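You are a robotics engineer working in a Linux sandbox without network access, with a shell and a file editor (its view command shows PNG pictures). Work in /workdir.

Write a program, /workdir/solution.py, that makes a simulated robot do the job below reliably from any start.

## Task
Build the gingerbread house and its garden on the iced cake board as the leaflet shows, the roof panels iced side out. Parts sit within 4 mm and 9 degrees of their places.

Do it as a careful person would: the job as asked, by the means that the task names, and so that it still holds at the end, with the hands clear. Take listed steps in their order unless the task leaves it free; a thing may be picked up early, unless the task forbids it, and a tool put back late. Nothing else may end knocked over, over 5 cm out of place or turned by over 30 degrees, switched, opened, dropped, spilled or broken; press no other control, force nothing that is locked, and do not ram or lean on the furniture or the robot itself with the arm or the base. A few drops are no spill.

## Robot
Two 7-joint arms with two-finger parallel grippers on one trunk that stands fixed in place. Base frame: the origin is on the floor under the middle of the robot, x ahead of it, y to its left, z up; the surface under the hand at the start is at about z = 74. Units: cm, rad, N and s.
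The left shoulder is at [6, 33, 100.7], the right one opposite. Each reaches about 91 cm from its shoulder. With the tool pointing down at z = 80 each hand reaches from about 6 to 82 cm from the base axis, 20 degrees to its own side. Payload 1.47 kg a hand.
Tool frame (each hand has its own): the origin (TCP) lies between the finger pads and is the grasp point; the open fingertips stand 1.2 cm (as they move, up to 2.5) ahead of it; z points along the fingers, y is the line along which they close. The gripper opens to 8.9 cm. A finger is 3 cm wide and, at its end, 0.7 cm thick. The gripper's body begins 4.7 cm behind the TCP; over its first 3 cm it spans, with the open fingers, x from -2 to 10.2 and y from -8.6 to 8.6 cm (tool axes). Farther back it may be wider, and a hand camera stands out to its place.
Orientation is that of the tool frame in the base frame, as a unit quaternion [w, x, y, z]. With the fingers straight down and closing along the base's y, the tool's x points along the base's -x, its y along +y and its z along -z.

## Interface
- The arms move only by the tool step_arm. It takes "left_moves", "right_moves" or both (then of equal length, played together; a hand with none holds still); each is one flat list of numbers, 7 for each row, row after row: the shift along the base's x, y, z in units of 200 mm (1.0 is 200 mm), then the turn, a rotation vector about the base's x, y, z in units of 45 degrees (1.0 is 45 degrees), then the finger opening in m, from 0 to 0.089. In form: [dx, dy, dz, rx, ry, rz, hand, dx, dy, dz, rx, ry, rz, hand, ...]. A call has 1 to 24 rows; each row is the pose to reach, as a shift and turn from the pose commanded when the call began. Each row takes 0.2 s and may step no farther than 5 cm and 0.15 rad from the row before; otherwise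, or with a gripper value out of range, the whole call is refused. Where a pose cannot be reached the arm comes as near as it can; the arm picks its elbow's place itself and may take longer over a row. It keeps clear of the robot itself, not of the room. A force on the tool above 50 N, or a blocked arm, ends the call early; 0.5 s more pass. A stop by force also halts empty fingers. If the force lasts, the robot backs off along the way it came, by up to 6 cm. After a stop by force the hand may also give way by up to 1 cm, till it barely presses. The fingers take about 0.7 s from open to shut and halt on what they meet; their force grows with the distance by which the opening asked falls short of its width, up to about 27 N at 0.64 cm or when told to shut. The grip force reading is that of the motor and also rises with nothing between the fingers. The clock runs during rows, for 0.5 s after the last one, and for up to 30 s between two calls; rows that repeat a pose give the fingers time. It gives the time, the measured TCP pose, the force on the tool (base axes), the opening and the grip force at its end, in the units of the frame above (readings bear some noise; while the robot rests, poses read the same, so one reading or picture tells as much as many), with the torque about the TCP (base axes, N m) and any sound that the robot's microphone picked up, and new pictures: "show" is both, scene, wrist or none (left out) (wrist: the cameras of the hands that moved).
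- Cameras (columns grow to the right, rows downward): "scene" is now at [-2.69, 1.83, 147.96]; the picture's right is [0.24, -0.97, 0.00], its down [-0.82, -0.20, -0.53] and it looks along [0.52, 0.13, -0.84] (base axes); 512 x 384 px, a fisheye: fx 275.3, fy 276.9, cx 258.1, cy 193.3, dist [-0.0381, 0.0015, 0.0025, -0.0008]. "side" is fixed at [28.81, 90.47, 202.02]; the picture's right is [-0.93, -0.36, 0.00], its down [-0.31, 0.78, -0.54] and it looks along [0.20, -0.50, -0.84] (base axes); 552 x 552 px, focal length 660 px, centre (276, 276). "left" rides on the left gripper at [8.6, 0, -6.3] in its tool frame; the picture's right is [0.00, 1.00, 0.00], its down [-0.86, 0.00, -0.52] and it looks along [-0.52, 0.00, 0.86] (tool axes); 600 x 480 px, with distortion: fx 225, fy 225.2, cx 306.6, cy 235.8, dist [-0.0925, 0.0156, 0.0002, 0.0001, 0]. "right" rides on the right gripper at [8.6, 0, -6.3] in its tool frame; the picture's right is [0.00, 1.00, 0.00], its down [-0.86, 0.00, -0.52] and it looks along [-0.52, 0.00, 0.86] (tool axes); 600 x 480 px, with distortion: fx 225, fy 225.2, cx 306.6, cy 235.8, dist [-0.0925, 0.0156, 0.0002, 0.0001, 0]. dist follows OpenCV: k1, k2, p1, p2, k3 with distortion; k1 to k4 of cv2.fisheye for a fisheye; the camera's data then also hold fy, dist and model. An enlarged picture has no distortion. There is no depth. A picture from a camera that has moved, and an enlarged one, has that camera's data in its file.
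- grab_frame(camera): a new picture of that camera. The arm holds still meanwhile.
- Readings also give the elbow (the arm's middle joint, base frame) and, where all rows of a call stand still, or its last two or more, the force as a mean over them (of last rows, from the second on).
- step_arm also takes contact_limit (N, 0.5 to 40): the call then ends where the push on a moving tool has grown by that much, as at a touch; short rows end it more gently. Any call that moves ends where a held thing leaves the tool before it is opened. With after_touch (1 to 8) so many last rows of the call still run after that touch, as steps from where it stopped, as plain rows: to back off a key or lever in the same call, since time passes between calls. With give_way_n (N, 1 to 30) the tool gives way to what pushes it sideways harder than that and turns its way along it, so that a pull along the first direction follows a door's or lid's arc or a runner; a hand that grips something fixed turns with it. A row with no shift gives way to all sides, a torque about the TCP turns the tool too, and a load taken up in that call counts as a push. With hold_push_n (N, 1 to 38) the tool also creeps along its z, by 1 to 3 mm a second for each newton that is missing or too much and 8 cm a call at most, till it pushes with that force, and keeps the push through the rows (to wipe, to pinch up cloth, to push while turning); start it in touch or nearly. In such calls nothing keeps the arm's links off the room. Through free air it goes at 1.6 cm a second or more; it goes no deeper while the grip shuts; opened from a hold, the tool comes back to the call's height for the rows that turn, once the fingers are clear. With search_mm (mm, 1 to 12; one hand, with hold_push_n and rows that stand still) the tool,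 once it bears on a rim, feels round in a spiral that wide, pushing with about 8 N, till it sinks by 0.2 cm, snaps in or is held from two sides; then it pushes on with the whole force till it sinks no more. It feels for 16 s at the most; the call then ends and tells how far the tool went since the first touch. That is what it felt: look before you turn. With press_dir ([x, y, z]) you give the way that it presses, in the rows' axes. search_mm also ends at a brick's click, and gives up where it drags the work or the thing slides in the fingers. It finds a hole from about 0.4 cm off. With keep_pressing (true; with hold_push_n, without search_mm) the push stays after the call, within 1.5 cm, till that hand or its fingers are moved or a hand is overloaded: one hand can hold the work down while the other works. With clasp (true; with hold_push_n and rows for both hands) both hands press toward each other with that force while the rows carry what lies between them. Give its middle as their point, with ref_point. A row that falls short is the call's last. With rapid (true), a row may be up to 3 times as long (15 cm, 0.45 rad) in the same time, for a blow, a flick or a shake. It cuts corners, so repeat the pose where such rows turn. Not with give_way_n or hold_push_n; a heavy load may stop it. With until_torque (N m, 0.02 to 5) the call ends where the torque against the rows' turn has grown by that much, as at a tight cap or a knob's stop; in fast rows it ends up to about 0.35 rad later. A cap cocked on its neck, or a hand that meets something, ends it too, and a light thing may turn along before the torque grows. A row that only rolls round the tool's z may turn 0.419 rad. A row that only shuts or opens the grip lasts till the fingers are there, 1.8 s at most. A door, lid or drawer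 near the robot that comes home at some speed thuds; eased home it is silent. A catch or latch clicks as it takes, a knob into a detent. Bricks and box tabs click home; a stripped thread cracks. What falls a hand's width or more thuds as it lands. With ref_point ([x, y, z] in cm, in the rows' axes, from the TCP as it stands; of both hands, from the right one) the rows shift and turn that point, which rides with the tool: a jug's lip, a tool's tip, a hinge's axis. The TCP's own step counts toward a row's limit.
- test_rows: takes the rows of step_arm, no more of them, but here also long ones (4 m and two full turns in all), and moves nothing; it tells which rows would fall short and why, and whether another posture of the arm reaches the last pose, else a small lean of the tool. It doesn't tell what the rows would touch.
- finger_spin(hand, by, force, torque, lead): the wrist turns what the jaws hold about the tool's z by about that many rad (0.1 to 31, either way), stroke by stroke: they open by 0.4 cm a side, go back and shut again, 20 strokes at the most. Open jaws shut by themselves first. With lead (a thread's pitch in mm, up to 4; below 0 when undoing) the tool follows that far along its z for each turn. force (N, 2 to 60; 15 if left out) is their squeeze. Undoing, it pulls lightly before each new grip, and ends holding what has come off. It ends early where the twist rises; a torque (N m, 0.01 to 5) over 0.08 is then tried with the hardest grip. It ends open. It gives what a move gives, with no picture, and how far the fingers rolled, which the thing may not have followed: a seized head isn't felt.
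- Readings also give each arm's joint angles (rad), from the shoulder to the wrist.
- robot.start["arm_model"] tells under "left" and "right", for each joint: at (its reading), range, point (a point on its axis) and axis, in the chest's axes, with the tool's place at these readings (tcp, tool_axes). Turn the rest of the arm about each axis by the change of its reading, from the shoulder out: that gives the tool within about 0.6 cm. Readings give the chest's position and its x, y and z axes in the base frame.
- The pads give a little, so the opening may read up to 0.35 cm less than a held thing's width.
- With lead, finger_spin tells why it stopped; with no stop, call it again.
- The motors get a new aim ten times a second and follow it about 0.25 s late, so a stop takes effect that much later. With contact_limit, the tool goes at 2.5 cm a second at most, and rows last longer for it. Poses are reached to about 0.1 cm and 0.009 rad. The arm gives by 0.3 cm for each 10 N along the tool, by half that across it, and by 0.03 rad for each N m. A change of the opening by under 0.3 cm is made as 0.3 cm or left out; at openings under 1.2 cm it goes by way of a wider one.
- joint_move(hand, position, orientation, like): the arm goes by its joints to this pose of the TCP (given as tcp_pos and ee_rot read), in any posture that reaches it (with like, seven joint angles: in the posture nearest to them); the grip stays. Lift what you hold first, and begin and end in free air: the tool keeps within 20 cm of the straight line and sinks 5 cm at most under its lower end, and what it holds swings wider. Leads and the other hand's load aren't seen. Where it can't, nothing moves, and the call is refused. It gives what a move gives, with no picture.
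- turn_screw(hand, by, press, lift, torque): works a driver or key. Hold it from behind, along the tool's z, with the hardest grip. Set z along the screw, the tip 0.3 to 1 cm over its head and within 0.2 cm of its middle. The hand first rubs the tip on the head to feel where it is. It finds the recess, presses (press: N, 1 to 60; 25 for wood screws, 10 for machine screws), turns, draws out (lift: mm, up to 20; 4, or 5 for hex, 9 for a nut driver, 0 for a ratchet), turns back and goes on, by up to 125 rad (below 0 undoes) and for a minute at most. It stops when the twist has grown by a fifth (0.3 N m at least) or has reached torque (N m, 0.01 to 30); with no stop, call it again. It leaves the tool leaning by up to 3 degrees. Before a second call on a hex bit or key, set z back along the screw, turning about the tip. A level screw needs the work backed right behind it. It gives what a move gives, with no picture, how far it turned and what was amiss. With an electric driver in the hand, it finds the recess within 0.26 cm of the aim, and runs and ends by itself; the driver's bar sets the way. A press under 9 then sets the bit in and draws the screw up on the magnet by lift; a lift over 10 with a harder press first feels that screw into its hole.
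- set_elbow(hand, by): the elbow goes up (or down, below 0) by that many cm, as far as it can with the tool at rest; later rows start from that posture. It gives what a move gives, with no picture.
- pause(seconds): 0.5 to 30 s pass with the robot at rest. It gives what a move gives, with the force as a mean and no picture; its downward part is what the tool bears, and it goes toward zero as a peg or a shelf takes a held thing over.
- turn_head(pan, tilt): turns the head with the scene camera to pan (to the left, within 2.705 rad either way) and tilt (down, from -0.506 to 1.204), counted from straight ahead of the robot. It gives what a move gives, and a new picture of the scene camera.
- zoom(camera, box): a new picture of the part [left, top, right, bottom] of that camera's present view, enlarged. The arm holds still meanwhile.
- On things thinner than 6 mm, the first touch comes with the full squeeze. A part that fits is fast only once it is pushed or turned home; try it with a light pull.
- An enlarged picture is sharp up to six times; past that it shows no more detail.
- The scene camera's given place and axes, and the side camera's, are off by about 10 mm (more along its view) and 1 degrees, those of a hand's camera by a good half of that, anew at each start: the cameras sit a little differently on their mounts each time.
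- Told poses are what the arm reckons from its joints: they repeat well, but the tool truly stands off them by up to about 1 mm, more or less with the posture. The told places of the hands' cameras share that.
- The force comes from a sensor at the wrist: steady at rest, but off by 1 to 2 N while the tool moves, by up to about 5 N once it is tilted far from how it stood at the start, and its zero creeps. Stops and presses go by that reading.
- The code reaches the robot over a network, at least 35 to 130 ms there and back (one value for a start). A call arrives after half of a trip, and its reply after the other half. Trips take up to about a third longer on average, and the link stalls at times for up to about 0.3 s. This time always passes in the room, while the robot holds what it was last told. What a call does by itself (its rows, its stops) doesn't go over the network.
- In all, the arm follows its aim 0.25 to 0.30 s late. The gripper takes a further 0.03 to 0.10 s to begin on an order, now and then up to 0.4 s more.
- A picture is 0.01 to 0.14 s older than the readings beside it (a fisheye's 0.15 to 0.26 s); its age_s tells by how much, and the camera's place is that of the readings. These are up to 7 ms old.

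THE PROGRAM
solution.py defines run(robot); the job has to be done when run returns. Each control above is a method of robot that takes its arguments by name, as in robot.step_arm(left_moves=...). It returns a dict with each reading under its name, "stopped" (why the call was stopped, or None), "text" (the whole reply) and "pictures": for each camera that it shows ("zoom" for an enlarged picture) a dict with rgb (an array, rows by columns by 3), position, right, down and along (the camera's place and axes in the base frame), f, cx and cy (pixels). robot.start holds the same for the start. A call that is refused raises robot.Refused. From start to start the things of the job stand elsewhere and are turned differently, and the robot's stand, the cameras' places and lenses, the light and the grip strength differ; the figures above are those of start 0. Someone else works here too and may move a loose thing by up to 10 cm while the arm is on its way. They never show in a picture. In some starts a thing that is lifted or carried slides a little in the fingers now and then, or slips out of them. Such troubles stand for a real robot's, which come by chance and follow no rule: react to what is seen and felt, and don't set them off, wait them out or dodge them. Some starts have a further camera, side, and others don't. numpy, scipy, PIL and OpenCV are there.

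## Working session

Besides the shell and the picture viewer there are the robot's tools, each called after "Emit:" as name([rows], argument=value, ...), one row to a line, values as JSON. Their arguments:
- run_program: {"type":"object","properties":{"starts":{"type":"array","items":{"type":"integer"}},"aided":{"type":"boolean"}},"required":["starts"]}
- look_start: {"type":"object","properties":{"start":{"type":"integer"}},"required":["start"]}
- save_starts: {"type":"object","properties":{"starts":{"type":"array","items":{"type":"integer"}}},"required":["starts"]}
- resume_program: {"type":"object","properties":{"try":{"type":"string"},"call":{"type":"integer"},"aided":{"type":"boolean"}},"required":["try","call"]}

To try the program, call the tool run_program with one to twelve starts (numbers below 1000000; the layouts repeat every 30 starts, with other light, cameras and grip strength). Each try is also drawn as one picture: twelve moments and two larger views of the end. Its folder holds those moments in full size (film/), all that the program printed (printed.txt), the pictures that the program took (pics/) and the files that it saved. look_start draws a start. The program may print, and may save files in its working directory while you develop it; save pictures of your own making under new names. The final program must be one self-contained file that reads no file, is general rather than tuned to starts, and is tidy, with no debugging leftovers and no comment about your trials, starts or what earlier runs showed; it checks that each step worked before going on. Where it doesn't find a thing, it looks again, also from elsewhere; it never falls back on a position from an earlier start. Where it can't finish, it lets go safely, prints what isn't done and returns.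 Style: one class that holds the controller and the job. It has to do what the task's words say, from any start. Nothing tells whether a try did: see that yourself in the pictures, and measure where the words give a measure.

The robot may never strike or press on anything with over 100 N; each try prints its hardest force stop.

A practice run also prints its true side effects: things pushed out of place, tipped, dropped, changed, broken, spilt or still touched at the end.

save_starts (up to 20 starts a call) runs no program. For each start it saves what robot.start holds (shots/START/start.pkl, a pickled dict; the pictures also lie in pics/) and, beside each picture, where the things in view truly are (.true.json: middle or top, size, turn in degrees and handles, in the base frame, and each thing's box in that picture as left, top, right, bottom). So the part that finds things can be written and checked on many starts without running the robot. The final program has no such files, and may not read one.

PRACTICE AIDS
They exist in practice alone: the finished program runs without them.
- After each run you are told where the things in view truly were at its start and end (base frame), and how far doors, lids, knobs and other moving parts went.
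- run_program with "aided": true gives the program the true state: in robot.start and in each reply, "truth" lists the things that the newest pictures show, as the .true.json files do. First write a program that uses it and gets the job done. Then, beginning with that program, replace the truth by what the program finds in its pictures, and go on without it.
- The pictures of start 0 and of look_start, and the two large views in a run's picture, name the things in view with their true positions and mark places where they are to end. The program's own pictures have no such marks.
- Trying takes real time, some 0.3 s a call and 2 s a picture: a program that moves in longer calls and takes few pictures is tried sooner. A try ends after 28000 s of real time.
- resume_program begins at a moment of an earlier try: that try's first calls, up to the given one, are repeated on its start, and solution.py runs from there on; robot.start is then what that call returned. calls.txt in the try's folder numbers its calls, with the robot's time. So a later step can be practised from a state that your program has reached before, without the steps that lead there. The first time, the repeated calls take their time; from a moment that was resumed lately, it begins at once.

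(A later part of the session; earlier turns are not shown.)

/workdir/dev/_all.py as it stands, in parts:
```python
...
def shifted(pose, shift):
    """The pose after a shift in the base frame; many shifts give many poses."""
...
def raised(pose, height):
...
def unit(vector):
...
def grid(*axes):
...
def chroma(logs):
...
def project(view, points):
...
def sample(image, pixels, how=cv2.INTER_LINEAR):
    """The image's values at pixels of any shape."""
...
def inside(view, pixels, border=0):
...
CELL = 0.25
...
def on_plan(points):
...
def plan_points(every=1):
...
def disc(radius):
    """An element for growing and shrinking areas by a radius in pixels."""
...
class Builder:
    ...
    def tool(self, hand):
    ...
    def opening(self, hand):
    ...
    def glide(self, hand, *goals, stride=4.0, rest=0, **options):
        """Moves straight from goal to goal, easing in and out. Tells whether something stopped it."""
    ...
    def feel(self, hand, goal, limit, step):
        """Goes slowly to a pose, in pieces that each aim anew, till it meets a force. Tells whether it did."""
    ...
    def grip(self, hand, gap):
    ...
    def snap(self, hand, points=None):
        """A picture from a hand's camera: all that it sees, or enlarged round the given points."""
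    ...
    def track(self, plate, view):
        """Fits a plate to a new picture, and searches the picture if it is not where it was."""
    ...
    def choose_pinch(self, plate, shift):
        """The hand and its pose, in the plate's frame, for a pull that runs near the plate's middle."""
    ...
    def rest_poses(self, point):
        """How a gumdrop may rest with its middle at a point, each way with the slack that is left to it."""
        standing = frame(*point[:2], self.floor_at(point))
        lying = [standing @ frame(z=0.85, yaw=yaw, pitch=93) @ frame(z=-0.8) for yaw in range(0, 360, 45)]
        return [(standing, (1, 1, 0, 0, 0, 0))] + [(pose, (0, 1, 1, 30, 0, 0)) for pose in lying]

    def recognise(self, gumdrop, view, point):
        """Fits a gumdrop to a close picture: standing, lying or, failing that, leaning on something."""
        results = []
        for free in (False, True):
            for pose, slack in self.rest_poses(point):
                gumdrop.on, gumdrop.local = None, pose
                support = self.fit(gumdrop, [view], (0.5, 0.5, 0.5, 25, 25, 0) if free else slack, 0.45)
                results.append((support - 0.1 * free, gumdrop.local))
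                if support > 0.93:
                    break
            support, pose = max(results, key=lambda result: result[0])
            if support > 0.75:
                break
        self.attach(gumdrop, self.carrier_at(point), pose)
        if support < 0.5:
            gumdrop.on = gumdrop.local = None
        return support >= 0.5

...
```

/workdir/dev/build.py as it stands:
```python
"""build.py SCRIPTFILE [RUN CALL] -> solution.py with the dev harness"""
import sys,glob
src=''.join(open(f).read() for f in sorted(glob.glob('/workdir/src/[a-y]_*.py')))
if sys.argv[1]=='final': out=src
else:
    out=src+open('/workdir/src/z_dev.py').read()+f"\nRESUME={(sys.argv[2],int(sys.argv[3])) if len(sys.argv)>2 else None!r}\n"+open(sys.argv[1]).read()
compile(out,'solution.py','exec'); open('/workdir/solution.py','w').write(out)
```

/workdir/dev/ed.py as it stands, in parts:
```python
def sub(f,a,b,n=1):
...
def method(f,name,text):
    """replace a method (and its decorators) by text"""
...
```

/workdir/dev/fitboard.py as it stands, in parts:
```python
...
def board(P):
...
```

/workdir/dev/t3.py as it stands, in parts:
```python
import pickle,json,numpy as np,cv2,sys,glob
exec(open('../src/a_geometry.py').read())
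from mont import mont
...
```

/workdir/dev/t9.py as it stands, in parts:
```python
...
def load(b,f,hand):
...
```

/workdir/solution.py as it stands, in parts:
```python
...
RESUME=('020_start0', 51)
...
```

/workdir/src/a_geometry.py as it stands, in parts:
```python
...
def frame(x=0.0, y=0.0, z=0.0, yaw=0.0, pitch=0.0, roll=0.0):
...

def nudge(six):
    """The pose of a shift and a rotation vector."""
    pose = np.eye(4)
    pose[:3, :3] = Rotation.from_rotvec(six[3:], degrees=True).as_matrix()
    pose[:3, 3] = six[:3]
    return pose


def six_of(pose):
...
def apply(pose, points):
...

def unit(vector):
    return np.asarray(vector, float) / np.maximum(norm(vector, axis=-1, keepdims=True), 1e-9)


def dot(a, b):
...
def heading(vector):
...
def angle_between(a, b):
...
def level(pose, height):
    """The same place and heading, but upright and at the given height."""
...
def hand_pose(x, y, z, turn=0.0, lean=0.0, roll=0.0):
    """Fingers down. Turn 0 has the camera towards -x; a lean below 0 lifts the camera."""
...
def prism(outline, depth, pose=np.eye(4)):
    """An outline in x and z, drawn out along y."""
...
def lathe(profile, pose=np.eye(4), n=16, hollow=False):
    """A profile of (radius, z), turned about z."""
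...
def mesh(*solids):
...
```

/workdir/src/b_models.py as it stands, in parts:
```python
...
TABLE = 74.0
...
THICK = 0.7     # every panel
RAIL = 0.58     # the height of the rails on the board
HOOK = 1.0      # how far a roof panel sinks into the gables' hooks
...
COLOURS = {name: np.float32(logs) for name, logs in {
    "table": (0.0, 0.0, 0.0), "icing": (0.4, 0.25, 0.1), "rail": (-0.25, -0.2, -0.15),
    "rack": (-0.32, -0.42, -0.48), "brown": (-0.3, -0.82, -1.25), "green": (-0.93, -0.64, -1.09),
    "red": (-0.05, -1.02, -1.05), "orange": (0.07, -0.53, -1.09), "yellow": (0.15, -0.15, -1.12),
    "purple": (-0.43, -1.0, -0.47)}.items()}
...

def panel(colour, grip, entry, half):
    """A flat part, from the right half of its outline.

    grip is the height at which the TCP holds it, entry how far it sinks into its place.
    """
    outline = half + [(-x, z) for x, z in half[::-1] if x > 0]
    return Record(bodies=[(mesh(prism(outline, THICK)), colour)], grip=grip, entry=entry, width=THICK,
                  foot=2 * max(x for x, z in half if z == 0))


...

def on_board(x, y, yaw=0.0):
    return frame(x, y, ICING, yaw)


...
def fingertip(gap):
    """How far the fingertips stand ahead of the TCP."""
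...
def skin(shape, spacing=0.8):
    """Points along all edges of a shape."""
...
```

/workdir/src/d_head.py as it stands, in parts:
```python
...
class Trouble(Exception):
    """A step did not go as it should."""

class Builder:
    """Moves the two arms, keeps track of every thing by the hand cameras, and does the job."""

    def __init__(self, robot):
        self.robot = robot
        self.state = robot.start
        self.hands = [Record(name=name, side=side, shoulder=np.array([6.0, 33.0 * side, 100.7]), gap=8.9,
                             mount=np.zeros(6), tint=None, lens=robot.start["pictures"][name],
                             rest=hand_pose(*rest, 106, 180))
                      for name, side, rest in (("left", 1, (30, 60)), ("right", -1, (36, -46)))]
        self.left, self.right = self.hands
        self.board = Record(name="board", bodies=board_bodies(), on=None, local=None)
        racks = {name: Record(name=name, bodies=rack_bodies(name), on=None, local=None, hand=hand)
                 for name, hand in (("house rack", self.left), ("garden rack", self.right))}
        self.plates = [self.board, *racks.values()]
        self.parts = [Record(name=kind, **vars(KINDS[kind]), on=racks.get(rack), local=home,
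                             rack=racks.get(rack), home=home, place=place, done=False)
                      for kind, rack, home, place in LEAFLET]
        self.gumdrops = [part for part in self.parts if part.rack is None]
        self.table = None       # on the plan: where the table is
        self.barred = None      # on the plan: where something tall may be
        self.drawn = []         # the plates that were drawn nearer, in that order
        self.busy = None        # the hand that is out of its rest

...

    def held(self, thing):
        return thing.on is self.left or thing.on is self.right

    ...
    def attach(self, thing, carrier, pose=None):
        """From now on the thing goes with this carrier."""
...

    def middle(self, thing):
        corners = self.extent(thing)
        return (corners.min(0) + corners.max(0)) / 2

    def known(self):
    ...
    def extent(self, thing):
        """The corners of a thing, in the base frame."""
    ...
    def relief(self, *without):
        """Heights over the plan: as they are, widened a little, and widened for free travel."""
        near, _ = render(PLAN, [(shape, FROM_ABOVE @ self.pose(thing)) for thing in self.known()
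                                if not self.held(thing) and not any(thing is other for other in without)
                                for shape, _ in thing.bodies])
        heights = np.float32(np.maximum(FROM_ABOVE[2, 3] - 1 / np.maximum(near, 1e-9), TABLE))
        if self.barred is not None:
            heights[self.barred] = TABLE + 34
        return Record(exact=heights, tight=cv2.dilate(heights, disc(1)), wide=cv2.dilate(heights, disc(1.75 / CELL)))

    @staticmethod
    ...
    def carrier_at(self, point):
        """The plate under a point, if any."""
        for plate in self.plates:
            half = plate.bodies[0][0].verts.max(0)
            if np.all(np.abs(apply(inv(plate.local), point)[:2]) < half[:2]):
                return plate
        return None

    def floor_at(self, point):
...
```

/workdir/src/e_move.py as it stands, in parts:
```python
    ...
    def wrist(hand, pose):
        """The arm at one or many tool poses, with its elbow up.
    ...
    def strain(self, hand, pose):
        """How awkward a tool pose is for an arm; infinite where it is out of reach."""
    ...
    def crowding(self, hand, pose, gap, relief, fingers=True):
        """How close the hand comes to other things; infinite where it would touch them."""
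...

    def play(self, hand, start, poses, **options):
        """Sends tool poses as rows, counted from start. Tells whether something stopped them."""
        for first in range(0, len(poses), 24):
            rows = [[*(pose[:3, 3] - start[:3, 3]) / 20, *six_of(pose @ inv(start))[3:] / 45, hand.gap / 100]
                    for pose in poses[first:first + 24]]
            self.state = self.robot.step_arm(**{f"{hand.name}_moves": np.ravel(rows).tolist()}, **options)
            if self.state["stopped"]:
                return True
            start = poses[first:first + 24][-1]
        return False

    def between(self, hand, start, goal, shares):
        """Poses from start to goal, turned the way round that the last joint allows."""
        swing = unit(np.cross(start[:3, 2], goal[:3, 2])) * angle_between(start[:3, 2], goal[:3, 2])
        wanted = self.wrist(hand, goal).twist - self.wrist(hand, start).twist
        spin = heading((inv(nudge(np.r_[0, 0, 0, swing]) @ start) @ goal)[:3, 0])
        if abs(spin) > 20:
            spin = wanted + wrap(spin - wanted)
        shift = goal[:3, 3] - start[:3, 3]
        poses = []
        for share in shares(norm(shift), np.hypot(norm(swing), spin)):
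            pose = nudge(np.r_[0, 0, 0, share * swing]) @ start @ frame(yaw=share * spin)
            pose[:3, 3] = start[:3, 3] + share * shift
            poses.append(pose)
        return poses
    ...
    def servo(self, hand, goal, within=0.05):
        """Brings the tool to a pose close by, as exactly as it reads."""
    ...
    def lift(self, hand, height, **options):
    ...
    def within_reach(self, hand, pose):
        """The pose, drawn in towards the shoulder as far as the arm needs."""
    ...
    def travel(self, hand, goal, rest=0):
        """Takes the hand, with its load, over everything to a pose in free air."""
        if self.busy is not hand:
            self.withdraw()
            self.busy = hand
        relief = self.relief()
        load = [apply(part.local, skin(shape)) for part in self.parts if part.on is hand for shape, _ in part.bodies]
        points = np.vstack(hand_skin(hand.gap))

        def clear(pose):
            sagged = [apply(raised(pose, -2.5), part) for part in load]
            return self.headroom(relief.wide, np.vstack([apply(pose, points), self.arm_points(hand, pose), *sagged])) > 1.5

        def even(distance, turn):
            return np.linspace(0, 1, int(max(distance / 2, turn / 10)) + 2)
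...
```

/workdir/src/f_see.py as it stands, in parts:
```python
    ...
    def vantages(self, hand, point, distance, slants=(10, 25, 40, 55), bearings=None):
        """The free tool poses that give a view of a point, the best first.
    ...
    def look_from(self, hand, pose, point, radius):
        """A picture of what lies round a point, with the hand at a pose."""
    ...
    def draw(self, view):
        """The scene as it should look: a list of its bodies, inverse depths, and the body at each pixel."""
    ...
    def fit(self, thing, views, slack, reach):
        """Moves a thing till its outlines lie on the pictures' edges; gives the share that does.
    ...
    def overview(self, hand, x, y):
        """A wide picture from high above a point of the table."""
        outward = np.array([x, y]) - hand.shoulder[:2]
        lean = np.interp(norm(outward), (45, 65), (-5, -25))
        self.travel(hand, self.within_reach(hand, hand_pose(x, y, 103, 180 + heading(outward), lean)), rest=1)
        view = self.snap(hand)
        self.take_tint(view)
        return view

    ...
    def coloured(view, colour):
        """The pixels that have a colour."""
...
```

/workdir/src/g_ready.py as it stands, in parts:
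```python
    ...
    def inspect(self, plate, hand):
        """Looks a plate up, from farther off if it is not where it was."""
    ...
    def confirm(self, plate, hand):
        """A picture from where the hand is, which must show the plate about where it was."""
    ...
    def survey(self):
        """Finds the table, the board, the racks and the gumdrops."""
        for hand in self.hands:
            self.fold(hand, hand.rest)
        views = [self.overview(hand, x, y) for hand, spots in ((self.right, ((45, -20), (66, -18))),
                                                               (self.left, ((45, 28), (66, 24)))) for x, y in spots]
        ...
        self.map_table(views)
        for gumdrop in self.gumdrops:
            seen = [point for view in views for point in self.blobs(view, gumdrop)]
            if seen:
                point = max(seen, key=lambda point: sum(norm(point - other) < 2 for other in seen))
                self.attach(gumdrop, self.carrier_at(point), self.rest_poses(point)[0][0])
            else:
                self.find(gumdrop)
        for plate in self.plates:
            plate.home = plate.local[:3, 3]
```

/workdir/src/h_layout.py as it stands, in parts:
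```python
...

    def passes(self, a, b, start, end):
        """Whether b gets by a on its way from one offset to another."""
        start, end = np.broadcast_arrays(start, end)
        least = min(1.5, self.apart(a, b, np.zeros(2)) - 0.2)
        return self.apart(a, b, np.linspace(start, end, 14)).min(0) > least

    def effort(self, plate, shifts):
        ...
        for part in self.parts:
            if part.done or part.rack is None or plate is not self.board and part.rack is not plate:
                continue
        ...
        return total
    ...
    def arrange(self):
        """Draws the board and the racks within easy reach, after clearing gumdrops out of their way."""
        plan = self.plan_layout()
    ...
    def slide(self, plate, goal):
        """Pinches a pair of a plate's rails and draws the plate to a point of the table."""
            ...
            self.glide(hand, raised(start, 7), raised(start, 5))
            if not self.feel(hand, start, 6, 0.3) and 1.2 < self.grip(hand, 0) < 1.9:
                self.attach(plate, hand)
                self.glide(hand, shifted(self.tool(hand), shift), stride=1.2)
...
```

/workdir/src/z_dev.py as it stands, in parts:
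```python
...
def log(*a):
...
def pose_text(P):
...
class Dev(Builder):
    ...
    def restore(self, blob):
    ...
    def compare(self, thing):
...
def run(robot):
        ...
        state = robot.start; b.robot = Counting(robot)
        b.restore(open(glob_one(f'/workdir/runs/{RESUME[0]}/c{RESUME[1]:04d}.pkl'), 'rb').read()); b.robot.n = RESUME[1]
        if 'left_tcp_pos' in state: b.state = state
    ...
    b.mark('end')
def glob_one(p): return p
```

View /workdir/pics/m.png

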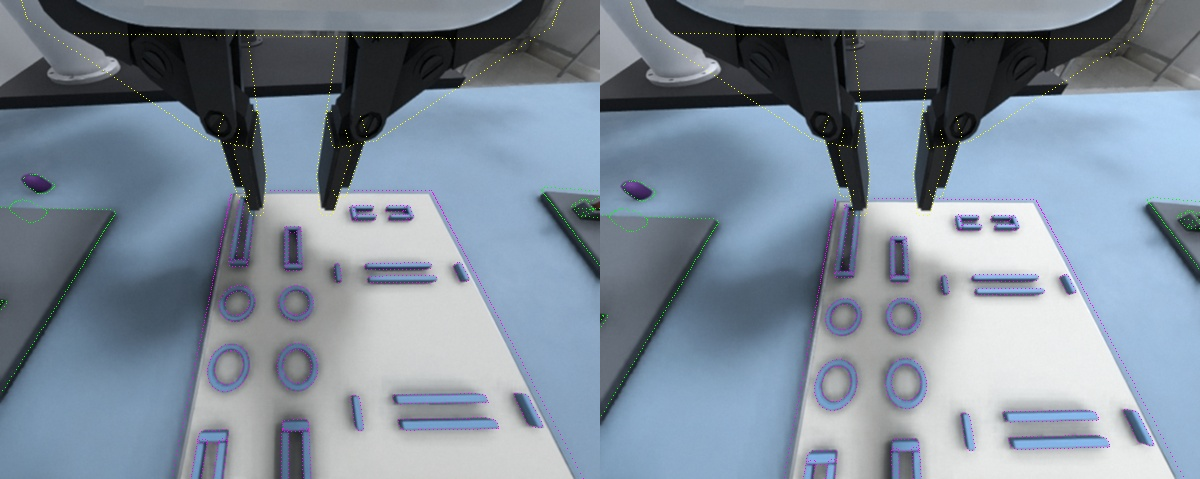

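```bash
cd /workdir; python - <<'E'
s=open('src/z_dev.py').read()
s=s.replace("""        b.restore(open(glob_one(f'/workdir/runs/{RESUME[0]}/c{RESUME[1]:04d}.pkl'), 'rb').read()); b.robot.n = RESUME[1]""","""        base = f'/workdir/runs/{RESUME[0]}/%s{RESUME[1]:04d}.pkl'
        b.restore(open(base % 'c', 'rb').read() if os.path.exists(base % 'c') else pickle.load(open(base % 'v', 'rb'))['world']); b.robot.n = RESUME[1]""").replace("def glob_one(p): return p\n","")
open('src/z_dev.py','w').write(s)
E
cat > dev/s4.py <<'E'
def script(b):
    plate=b.board; hand=b.right
    b.track(plate,b.snap(hand))
    shift=np.array([-11.5,-7.2,0])
    hand,pinch=b.choose_pinch(plate,shift); log(hand.name,pose_text(pinch),pose_text(plate.local))
    start=plate.local@pinch
    def rd(w): log(w,b.tool(hand)[:3,3]-start[:3,3],b.opening(hand),b.state[hand.name+'_grasp_force'],b.state[hand.name+'_contact_force'],b.state[hand.name+'_moment'],b.compare(plate))
    b.glide(hand,raised(start,7),raised(start,5)); b.feel(hand,start,6,0.3); rd('down')
    b.grip(hand,0); rd('shut')
    v=b.snap(hand,start[:3,3]-(0,0,2.5)+3*grid((-1,1),(-1,1),(0,))); cv2.imwrite('g0.png',v.rgb[::-1,::-1,::-1])
    for k in range(6):
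        b.glide(hand,shifted(b.tool(hand),0.4*unit(shift)),stride=0.3); rd('pull')
    v=b.snap(hand,b.tool(hand)[:3,3]-(0,0,2.5)+3*grid((-1,1),(-1,1),(0,))); cv2.imwrite('g1.png',v.rgb[::-1,::-1,::-1])
E
python dev/build.py dev/s4.py 020_start8 91
```

```text
(no output)
```

Emit:
resume_program(try="020_start8", call=91, aided=true)

```text
start 8: the program ran to its end; ended at 294 s after 13 calls; force stops 0; side effects: none; picture: runs/024_start8/film.png
truly, at the start (base frame, cm): iced cake board middle [61.9, 8.4, 75.0], turned -7.0 degrees; gingerbread wall middle [57.3, 53.0, 78.2], turned -103.0 degrees; gingerbread gable middle [73.4, 42.7, 80.9], turned -103.0 degrees; gingerbread roof panel middle [61.7, 45.4, 79.2], turned -103.0 degrees; tree foot middle [72.6, -19.3, 77.5], turned -99.0 degrees; tree top middle [78.1, -20.1, 78.8], turned -99.0 degrees; gingerbread man middle [67.2, -18.5, 78.1], turned -99.0 degrees; gingerbread fence middle [61.8, -17.2, 76.6], turned -99.0 degrees; gingerbread wall middle [54.4, 40.6, 78.2], turned -103.0 degrees; gingerbread gable middle [78.7, 41.4, 80.9], turned -103.0 degrees; gingerbread roof panel middle [67.3, 44.1, 79.2], turned -103.0 degrees; tree foot middle [71.1, -29.2, 77.5], turned -99.0 degrees; tree top middle [76.6, -30.0, 78.8], turned -99.0 degrees; gingerbread man middle [65.7, -28.4, 78.1], turned -99.0 degrees; gingerbread fence middle [60.2, -28.0, 76.6], turned -99.0 degrees; candy stick middle [67.6, 33.4, 76.3], turned -13.0 degrees
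truly, at the end (base frame, cm): iced cake board middle [61.2, 7.8, 75.0], turned -6.0 degrees; gingerbread wall middle [57.3, 53.0, 78.2], turned -103.0 degrees; gingerbread gable middle [73.4, 42.7, 80.9], turned -103.0 degrees; gingerbread roof panel middle [61.7, 45.4, 79.2], turned -103.0 degrees; tree foot middle [66.8, -25.1, 77.5], turned -99.0 degrees; tree top middle [72.2, -25.9, 78.8], turned -99.0 degrees; gingerbread man middle [61.4, -24.4, 78.1], turned -98.0 degrees; gingerbread fence middle [56.0, -23.1, 76.6], turned -99.0 degrees; gingerbread wall middle [54.4, 40.6, 78.2], turned -103.0 degrees; gingerbread gable middle [78.7, 41.4, 80.9], turned -103.0 degrees; gingerbread roof panel middle [67.3, 44.1, 79.2], turned -103.0 degrees; tree foot middle [65.3, -35.0, 77.5], turned -98.0 degrees; tree top middle [70.7, -35.8, 78.8], turned -98.0 degrees; gingerbread man middle [59.9, -34.2, 78.1], turned -98.0 degrees; gingerbread fence middle [54.4, -33.9, 76.6], turned -99.0 degrees; candy stick middle [67.6, 33.4, 76.3], turned -13.0 degrees
```

```bash
cd /workdir; cut -c1-190 runs/024_start8/log.txt; python dev/mont.py runs/024_start8/g?.png -c 2
```

```text
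   fit board v[92] reach 0.6 support 0.97 moved [-0.02  0.07 -0.03 -0.16 -0.02  0.1 ] true-belief [-0.14  0.18 -0.01] yaw -0.3 tilt 0
right [-10.4   -9.2    4.18] ypr [ -0.   0. 180.] [61.62  7.9  74.  ] ypr [-6.67  0.    0.  ]
down [ 0.04 -0.04 -0.01] 3.2 0.1 [-0.2, -0.1, -0.1] [0.02, -0.02, 0.0] true-belief [-0.14  0.18 -0.04] yaw -0.3 tilt 0
shut [0.06 0.01 0.03] 1.56 28.0 [0.3, 1.5, 0.4] [0.14, 0.0, -0.16] true-belief [-0.14  0.18 -0.04] yaw 0.7 tilt 0
pull [-0.09 -0.18  0.07] 1.56 27.9 [3.5, 2.3, -0.3] [0.22, -0.22, -0.1] true-belief [-0.23  0.07 -0.04] yaw 0.7 tilt 0
   #99 stopped: stopped in row 2 (right hand): the held thing left the tool; the commanded pose is now the
pull [-0.49 -0.5   0.32] 0.0 22.9 [-0.2, 0.1, 1.2] [0.04, 0.0, 0.0] true-belief [-0.41 -0.15 -0.04] yaw 0.7 tilt 0
pull [-0.82 -0.69  0.32] 0.0 23.2 [-0.1, -0.1, 0.2] [0.0, -0.02, 0.01] true-belief [-0.41 -0.15 -0.04] yaw 0.7 tilt 0
pull [-1.18 -0.9   0.34] 0.0 22.4 [0.0, -0.2, -0.2] [0.02, 0.01, 0.01] true-belief [-0.41 -0.15 -0.04] yaw 0.7 tilt 0
pull [-1.53 -1.12  0.32] 0.0 22.7 [-0.2, -0.2, -0.3] [0.02, -0.01, 0.0] true-belief [-0.41 -0.15 -0.04] yaw 0.7 tilt 0
pull [-1.78 -1.31  0.33] 0.0 22.5 [-0.2, -0.3, -0.3] [0.04, -0.02, 0.0] true-belief [-0.41 -0.15 -0.04] yaw 0.7 tilt 0
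== #104 t=294 cpu=4 real=309 end
```

View /workdir/pics/m.png

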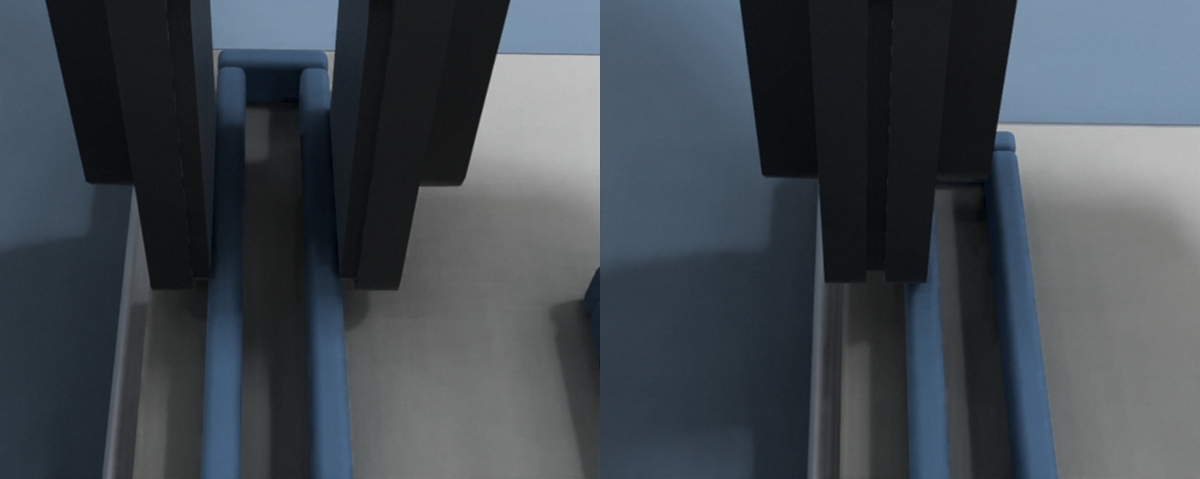

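```bash
cd /workdir; for f in runs/018_start30 runs/018_start32 runs/020_start8; do grep -A1 "placed" $f/log.txt | grep -v "^--" | paste - - | sed -E 's/ +placed ([0-9.]{4})[0-9]*/\1/; s/true-belief//; s/fit //; s/v\[[0-9]+\] reach 0.5//; s/true-belief.*//; s/ +/ /g' | cut -c1-170; done
```

```text
 placed [-0. 0.05 -0.1 ] yaw -0.2 tilt 0	 wall support 0.98 moved [ 0.09 0.02 -0.16 -0.25 0.7 -0.03] 
 placed [-0.09 0.07 -0.1 ] yaw -0.2 tilt 0	 wall support 0.98 moved [ 0.07 0.01 -0.15 -0.37 0.64 0.14] 
 placed [ 0.01 0.17 -0.1 ] yaw -0.3 tilt 0	 gable support 1.00 moved [-0.05 -0.05 -0.08 -0.24 0.94 -0.14] 
 placed [ 0.13 0.09 -0.1 ] yaw -0.3 tilt 0	 gable support 1.00 moved [ 0.05 -0.08 -0.08 -0.4 1.1 0.35] 
 placed [ 0.1 0.09 -0.08] yaw 0.9 tilt 45	 roof panel support 0.54 moved [ 0.3 -0.01 0.01 -0.37 0.24 0.2 ] 
 placed [ 0.1 0.08 -0.09] yaw -0.3 tilt 45	 roof panel support 0.79 moved [ 0.02 0.05 -0.12 -0.7 -0.3 0.38] 
 placed [ 0.06 -0.02 -0.16] yaw -0.2 tilt 12	 candy stick support 0.85 moved [0.04 0.01 0.06 0.08 0.56 0.16] 
 placed [ 0.02 -0.03 -0.07] yaw 0.3 tilt 0	 tree foot support 1.00 moved [ 0. -0.03 -0.05 -0.68 -0.01 -0.39] 
 placed [ 0.02 0.05 -0.07] yaw 0.2 tilt 0	 tree foot support 1.00 moved [-0.02 -0. -0.02 -0.76 -0.05 -0.36] 
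 placed [-0.08 0.1 -0.08] yaw 0.2 tilt 0	 tree top support 1.00 moved [-0.02 0.06 -0.01 -0.06 -0.02 -0.28] 
 placed [-0.02 -0.1 -0.08] yaw 0.3 tilt 0	 tree top support 1.00 moved [-0.02 -0.11 -0.01 -0.5 -0.05 0.25] 
 placed [-0.06 0.1 -0.15] yaw 0.2 tilt 0	 fence support 0.00 moved [0. 0. 0. 0. 0. 0.] 
 placed [-0.06 0.03 -0.15] yaw 0.3 tilt 0	 fence support 1.00 moved [ 0.03 -0.02 -0.03 -0.02 -0.13 0.14] 
 placed [-0.03 0.02 -0.07] yaw 0.2 tilt 0	 man support 1.00 moved [-0.09 0.01 -0.12 -0.37 -0.34 -1.12] 
 placed [-0.06 -0.08 -0.07] yaw 0.2 tilt 0	 man support 0.94 moved [ 0.04 -0.02 -0.05 0.56 0.25 -0.88] 
 placed [-0.09 -0.01 -0.1 ] yaw 0.5 tilt 0	 wall support 0.98 moved [-0.09 0.14 -0.27 0.61 -0.64 -0.08] 
 placed [-0.05 -0.01 -0.1 ] yaw 0.4 tilt 0	 wall support 1.00 moved [-0.02 0.09 -0.18 0.32 -0.62 0.26] 
 placed [-0.02 0.14 -0.1 ] yaw -0.6 tilt 0	 gable support 0.98 moved [ 0.04 0.04 -0.11 0.07 -0.35 -0.39] 
 placed [-0.01 0.02 -0.1 ] yaw 0.4 tilt 0	 gable support 0.95 moved [-0.02 0.1 -0.07 0.15 -0.23 0. ] 
 placed [-0.02 0. -0.16] yaw -0.4 tilt 45	 roof panel support 0.47 moved [ 0.02 -0.2 -0.01 -1.5 0.58 -0.82] 
 placed [ 0.02 0.14 -0.02] yaw 0.3 tilt 45	 roof panel support 0.31 moved [-0.03 -0.02 0. -0.27 0.09 0.26] 
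 placed [-0.12 0.05 -0.06] yaw 0.5 tilt 21	 candy stick support 0.81 moved [ 0.24 0.09 0.02 -0.01 0.66 0.36] 
 placed [ 0.18 -0.06 -0.07] yaw 0.2 tilt 0	 tree foot support 1.00 moved [ 0.22 -0.01 -0.08 -0.66 -1.01 0.03] 
 placed [ 0.14 0.01 -0.07] yaw 0.1 tilt 0	 tree foot support 1.00 moved [ 0.2 0.05 -0.11 0.15 -1.32 1.11] 
 placed [ 0.15 0.09 -0.08] yaw -0.0 tilt 0	 tree top support 0.86 moved [ 0.03 0. -0.02 0.06 -0.1 -0.26] 
 placed [-0.1 0.02 -0.08] yaw 0.2 tilt 0	 tree top support 1.00 moved [-0.01 0.13 -0.05 0.4 0.24 0.31] 
 placed [-0.13 -0.14 -0.15] yaw 0.2 tilt 0	 fence support 0.93 moved [-0.05 -0.01 -0.1 -0.54 -0.22 0.34] 
 placed [-0.01 -0.14 -0.15] yaw 0.2 tilt 0	 fence support 1.00 moved [ 0.22 -0. -0.11 -0.28 -0.56 0.2 ] 
 placed [-0.14 -0.19 -0.07] yaw -0.9 tilt 0	 man support 1.00 moved [ 0.07 0.02 -0.06 0.28 0.26 0.17] 
 placed [-0.11 -0.15 -0.07] yaw 0.1 tilt 0	 man support 1.00 moved [-0.2 -0.01 -0.04 0.8 -0.21 -0.34] 
0.85 [-0.01 -0.13 -0.1 ] yaw 0.3 tilt 0	 wall support 0.93 moved [ 0.12 0.04 -0.18 -0.47 0.32 0.17] 
0.80 [-0.01 -0.2 -0.1 ] yaw 0.2 tilt 0	 wall support 0.88 moved [ 0.16 0.07 -0.21 -0.47 0.45 0.23] 
0.88 [ 0.14 -0.04 -0.1 ] yaw 0.3 tilt 0	 gable support 0.90 moved [ 0.05 -0.01 -0.15 0.6 -0.88 0.16] 
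0.90 [ 0.13 -0.07 -0.1 ] yaw 0.3 tilt 0	 gable support 0.61 moved [ 0.03 0.1 -0.07 1.26 -0.77 0.19] 
0.89 [0.09 0.21 0.04] yaw 0.2 tilt 45	 roof panel support 0.53 moved [ 0.11 0.01 -0.2 -0.89 0.81 -0.69] 
0.79 [ 0.02 -0.01 -0.17] yaw 0.2 tilt 45	 roof panel support 0.63 moved [ 0.14 0.12 -0.15 -0.07 -0.26 0.7 ] 
0.68 [ 0.05 -0.18 -0.06] yaw 0.3 tilt 4	 candy stick support 0.84 moved [0.26 0.01 0.01 0.06 0.58 0.03] 
0.62 [ 0.2 0.06 -0.07] yaw 0.3 tilt 0	 tree foot support 1.00 moved [ 0.03 0.04 -0.06 0.72 0.12 -0.48] 
0.60 [ 0.26 0.03 -0.07] yaw 0.3 tilt 0	 tree foot support 0.97 moved [-0.05 0.03 -0.05 0.23 -0.08 -0.54] 
0.68 [-0.25 0.15 -0.08] yaw 0.4 tilt 0	 tree top support 1.00 moved [-0.03 -0.05 -0.04 -0.29 0.07 0.25] 
0.72 [ 0.08 0.21 -0.08] yaw 0.3 tilt 0	 tree top support 1.00 moved [ 0.04 -0.03 -0.03 -0.19 -0.5 -0.04] 
0.83 	 yellow gumdrop support 1.00 moved [-0.1 -0.01 -0.11 0.86 0.58 0.02] 
```

```bash
cd /workdir; cp -r src dev/src_bak1; cd dev; python - <<'E'
from ed import *
# geometry
sub('a_geometry.py','''def nudge(six):
    """The pose of a shift and a rotation vector."""
    pose = np.eye(4)
    pose[:3, :3] = Rotation.from_rotvec(six[3:], degrees=True).as_matrix()
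    pose[:3, 3] = six[:3]
    return pose
''','''def nudge(six):
    """The pose of a shift and a rotation vector, or many such."""
    rows = np.reshape(six, (-1, 6))
    poses = np.tile(np.eye(4), (len(rows), 1, 1))
    poses[:, :3, :3] = Rotation.from_rotvec(rows[:, 3:], degrees=True).as_matrix()
    poses[:, :3, 3] = rows[:, :3]
    return poses.reshape(np.shape(six)[:-1] + (4, 4))
''')
sub('a_geometry.py','''def unit(vector):''','''def backed(pose, distance):
    """A tool pose, drawn back as steeply upwards as the plane between its fingers allows."""
    return shifted(pose, distance * unit((0, 0, 1) - pose[2, 1] * pose[:3, 1]))


def unit(vector):''')
# models
s=open('/workdir/src/b_models.py').read()
a=s.index('def panel('); b=s.index('def on_board')
s=s[:a]+'''def flat_kind(outline, bodies, **features):
    """A kind of part that is known by its outline. Its cloud is a spread of points within that."""
    outline = np.float32(outline)
    low, high = outline.min(0), outline.max(0)
    area = cv2.contourArea(outline)
    spread = grid(*(np.linspace(a + 0.2, b - 0.2, int((b - a) / np.sqrt(area / 70)) + 1) for a, b in zip(low, high)))
    cloud = np.insert([point for point in spread if cv2.pointPolygonTest(outline, point, False) > 0], 1, 0, axis=1)
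    return Record(bodies=bodies, cloud=cloud, area=area, size=norm(high - low), soft=False, **features)


def panel(colour, grip, entry, span, half, stands=(0,)):
    """A panel, from the right half of its outline.

    grip is the height at which the TCP holds it, entry how far it sinks into its place.
    span tells how it can be held edge to edge: the height, the turn of the hand, the width and the opening.
    stands are the turns in its own plane at which it stays upright on the table.
    """
    outline = half + [(-x, z) for x, z in half[::-1] if x > 0]
    return flat_kind(outline, [(mesh(prism(outline, THICK)), colour)], grip=grip, entry=entry, width=THICK,
                     spans=[span], stands=stands, foot=2 * max(x for x, z in half if z == 0))


def candy_stick():
    along = frame(pitch=90)
    bands = [lathe([(0.55, x - 0.4), (0.55, x + 0.4)], along) for x in np.arange(-3, 4) * 1.57]
    bodies = [(mesh(*bands), "red"), (mesh(lathe([(0.54, -5.5), (0.54, 5.5)], along)), "icing")]
    return flat_kind([(5.2, -0.55), (5.2, 0.55), (-5.2, 0.55), (-5.2, -0.55)], bodies,
                     grip=2.0, entry=HOOK, width=1.1, spans=[], stands=(0,))


def gumdrop_kind(colour):
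    shape = mesh(lathe([(0.895, 0.0), (0.84, 1.15), (0.65, 1.62), (0.3, 1.8)], n=24))
    return Record(bodies=[(shape, colour)], area=2.7, size=2.4, soft=True, entry=0.27, width=1.75)


WAIST = 0.7     # the height on a gumdrop at which it is held
HEAD = [(1.03 * np.cos(a), 5.15 + 1.03 * np.sin(a)) for a in np.radians([-30, -5, 20, 45, 75])]
KINDS = {
    "wall": panel("brown", 5.7, RAIL, (3.2, 0, 6.4, 7.8),
                  [(5, 0), (5, 6.4), (4.22, 6.4), (4.02, 6.2), (4.02, 3.18), (3.18, 3.18), (3.18, 6.2), (2.98, 6.4)],
                  stands=(0, 90, -90)),
    "gable": panel("brown", 10.6, 6.4, (2.0, 90, 8.16, 8.32),
                   [(3.88, 0), (4.08, 0.2), (4.08, 3.22), (4.92, 3.22), (4.92, 0.2), (5.12, 0),
                    (6, 0), (6, 4.6), (7.2, 5.85), (6.65, 6.4), (6, 5.8), (0, 11.8)]),
    "roof panel": panel("brown", 8.3, HOOK, (4.2, 0, 8.4, 8.9), [(5.75, 0), (5.75, 8.4)], stands=(0, 180, 90, -90)),
    "candy stick": candy_stick(),
    "tree foot": panel("green", 4.6, RAIL, (2.6, 90, 4.0, 6.2),
                       [(2.6, 0), (1.6, 2.6), (2, 2.6), (1.05, 4.95), (0.62, 4.95), (0.42, 4.75), (0.42, 2.4)]),
    "tree top": panel("green", 7.8, 5.0, (2.6, 90, 4.0, 6.2),
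                      [(0.42, 2.5), (0.42, 0.2), (0.62, 0), (2.6, 0), (1.6, 2.6), (2, 2.6), (1.15, 5), (1.5, 5),
                       (0.12, 7.55)]),
    "fence": panel("brown", 3.9, RAIL, (2.05, 90, 7.0, 8.2),
                   [(3.5, 0), (3.5, 2.5), (2.8, 3.3), (2.1, 2.5), (1.4, 3.3), (0.7, 2.5), (0, 3.3)]),
    "man": panel("brown", 5.6, RAIL, (3.4, 90, 4.6, 6.0),
                 [(0, 1.55), (0.35, 0), (1.7, 0), (1.0, 2.95), (2.08, 2.9), (2.3, 3.4), (2.08, 3.95), (1.0, 4.27),
                  (0.55, 4.3)] + HEAD),
    **{f"{colour} gumdrop": gumdrop_kind(colour) for colour in ("yellow", "red", "purple", "orange")},
}
CARRIES = {"wall": "gable", "gable": "roof panel", "roof panel": "candy stick", "tree foot": "tree top"}


'''+s[b:]
open('/workdir/src/b_models.py','w').write(s)
# head
sub('d_head.py','''class Builder:''','''class OutOfReach(Trouble):
    """A part or its place cannot be reached where the board and the racks now stand."""


class Builder:''')
sub('d_head.py','''rack=racks.get(rack), home=home, place=place, done=False)''','''rack=racks.get(rack), home=home, place=place, loose=rack is None, near=None, done=False)''')
sub('d_head.py','''        self.gumdrops = [part for part in self.parts if part.rack is None]
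''','''        self.chance = np.random.default_rng(0)
''')
sub('d_head.py','''# the plates that were drawn nearer, in that order''','''# the plates that were drawn nearer, in that order, each with where it stood''')
sub('d_head.py','''    def held(self, thing):''','''    def grip_force(self, hand):
        return self.state[f"{hand.name}_grasp_force"]

    def load(self, hand):
        return next((part for part in self.parts if part.on is hand), None)

    def held(self, thing):''')
sub('d_head.py','''    def middle(self, thing):
        corners = self.extent(thing)
        return (corners.min(0) + corners.max(0)) / 2
''','''    def lose(self, part):
        """From now on it is only known near which point a part should be."""
        if part.local is not None:
            part.near = self.middle(part)
            part.near[2] = self.floor_at(part.near) + 0.8
        part.on, part.local, part.loose = None, None, True

    def middle(self, thing):
        corners = self.extent(thing)
        return (corners.min(0) + corners.max(0)) / 2
''')
sub('d_head.py','''        return Record(exact=heights, tight=cv2.dilate(heights, disc(1)), wide=cv2.dilate(heights, disc(1.75 / CELL)))
''','''        wide = cv2.dilate(heights, disc(1.75 / CELL))
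        for part in self.parts:
            if part.local is None and part.near is not None and not part.soft:
                around = norm((plan_points() - part.near)[..., :2], axis=-1) < part.size / 2 + 3
                wide[around] = np.maximum(wide[around], part.near[2] + 0.7 * part.size)
        return Record(exact=heights, tight=cv2.dilate(heights, disc(1)), wide=wide)
''')
# moving
method('e_move.py','play','''
    def play(self, hand, start, poses, **options):
        """Sends tool poses as rows, counted from start. Tells whether something stopped them."""
        for first in range(0, len(poses), 24):
            rows = [[*(pose[:3, 3] - start[:3, 3]) / 20, *six_of(pose @ inv(start))[3:] / 45, hand.gap / 100]
                    for pose in poses[first:first + 24]]
            self.state = self.robot.step_arm(**{f"{hand.name}_moves": np.ravel(rows).tolist()}, **options)
            self.check_load(hand)
            if self.state["stopped"]:
                return True
            start = poses[first:first + 24][-1]
        return False

    def check_load(self, hand):
        """Makes sure that a held part is still between the fingers."""
        part = self.load(hand)
        if part is None:
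            return
        slack = self.grip_force(hand) < 1 and self.opening(hand) < hand.gap + 0.07
        if "left the tool" in (self.state["stopped"] or "") or (slack if part.soft else self.opening(hand) < 0.3):
            self.lose(part)
            self.grip(hand, 3.0)
            raise Trouble(f"the {part.name} has slipped out of the fingers")
''')
sub('e_move.py','''        load = [apply(part.local, skin(shape)) for part in self.parts if part.on is hand for shape, _ in part.bodies]''','''        part = self.load(hand)
        load = [apply(part.local, skin(shape)) for shape, _ in part.bodies] if part else []''')
sub('e_move.py','''            sagged = [apply(raised(pose, -2.5), part) for part in load]''','''            sagged = [apply(raised(pose, -2.5), body) for body in load]''')
# seeing
method('f_see.py','blobs','''
    def stains(self, view, part):
        """The pixels of a part's colour, those of them that nothing known explains, and the known inverse depths."""
        colour = part.bodies[0][1]
        bodies, near, owner = self.draw(view)
        alike = [index for index, body in enumerate(bodies) if body.thing is not part and body.colour not in ("icing", "rack")
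                 and (body.colour is None or unit(chroma(COLOURS[body.colour])) @ unit(chroma(COLOURS[colour])) > 0.9)]
        eye = inv(self.eye(view))
        brush = disc(min(0.45 * view.f / (eye[2, 3] - TABLE), 12))
        every = np.uint8(self.coloured(view, colour))
        if not part.soft:
            every = cv2.morphologyEx(every, cv2.MORPH_CLOSE, brush)
        return every, every & (cv2.dilate(np.uint8(np.isin(owner, alike)), brush) == 0), near

    def blobs(self, view, part):
        """Where unexplained patches of a part's colour and size lie on the table, the likeliest first."""
        eye = inv(self.eye(view))
        _, _, stats, middles = cv2.connectedComponentsWithStats(self.stains(view, part)[1])
        found = []
        for pixels, middle in zip(stats[1:, cv2.CC_STAT_AREA], middles[1:]):
            ray = np.r_[(middle - view.centre) / view.f, 1]
            way, floor = eye[:3, :3] @ ray, TABLE
            for _ in range(2):
                depth = (floor + 0.8 - eye[2, 3]) / min(way[2], -1e-3)
                point = eye[:3, 3] + depth * way
                floor = self.floor_at(point)
            area = pixels * (depth / view.f) ** 2 / norm(ray)
            if (pixels > 10 and 1.0 < area < 2 * part.area
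                    and sample(np.uint8(self.table & ~self.barred), on_plan(point[None]), cv2.INTER_NEAREST)[0]):
                found.append((abs(area - part.area), point))
        return [point for _, point in sorted(found, key=lambda entry: entry[0])]
''')
sub('f_see.py','''        """A wide picture from high above a point of the table."""
''','''        """A wide picture from high above a point of the table, never twice from quite the same place."""
        x, y = (x, y) + self.chance.uniform(-2, 2, 2)
''')
sub('g_ready.py','''        for gumdrop in self.gumdrops:
''','''        for gumdrop in (part for part in self.parts if part.soft):
''')
sub('g_ready.py','''        for plate in self.plates:
            plate.home = plate.local[:3, 3]
''','')
# layout
method('h_layout.py','corners','''
    def strays(self):
        """The parts that stand or lie on the table itself."""
        return [part for part in self.parts if part.on is None and part.local is not None]

    def corners(self, thing):
        """The outline of a plate on the table, or of a square round a part."""
        if any(thing is plate for plate in self.plates):
            return apply(thing.local, thing.bodies[0][0].verts)[:, :2]
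        return self.middle(thing)[:2] + (thing.size / 2 + 0.3) * grid((-1, 1), (-1, 1))
''')
sub('h_layout.py','''            if part.done or part.rack is None or plate is not self.board and part.rack is not plate:''','''            if part.done or part.soft or plate is not self.board and (part.rack is not plate or part.loose):''')
sub('h_layout.py','''        for gumdrop in self.gumdrops:
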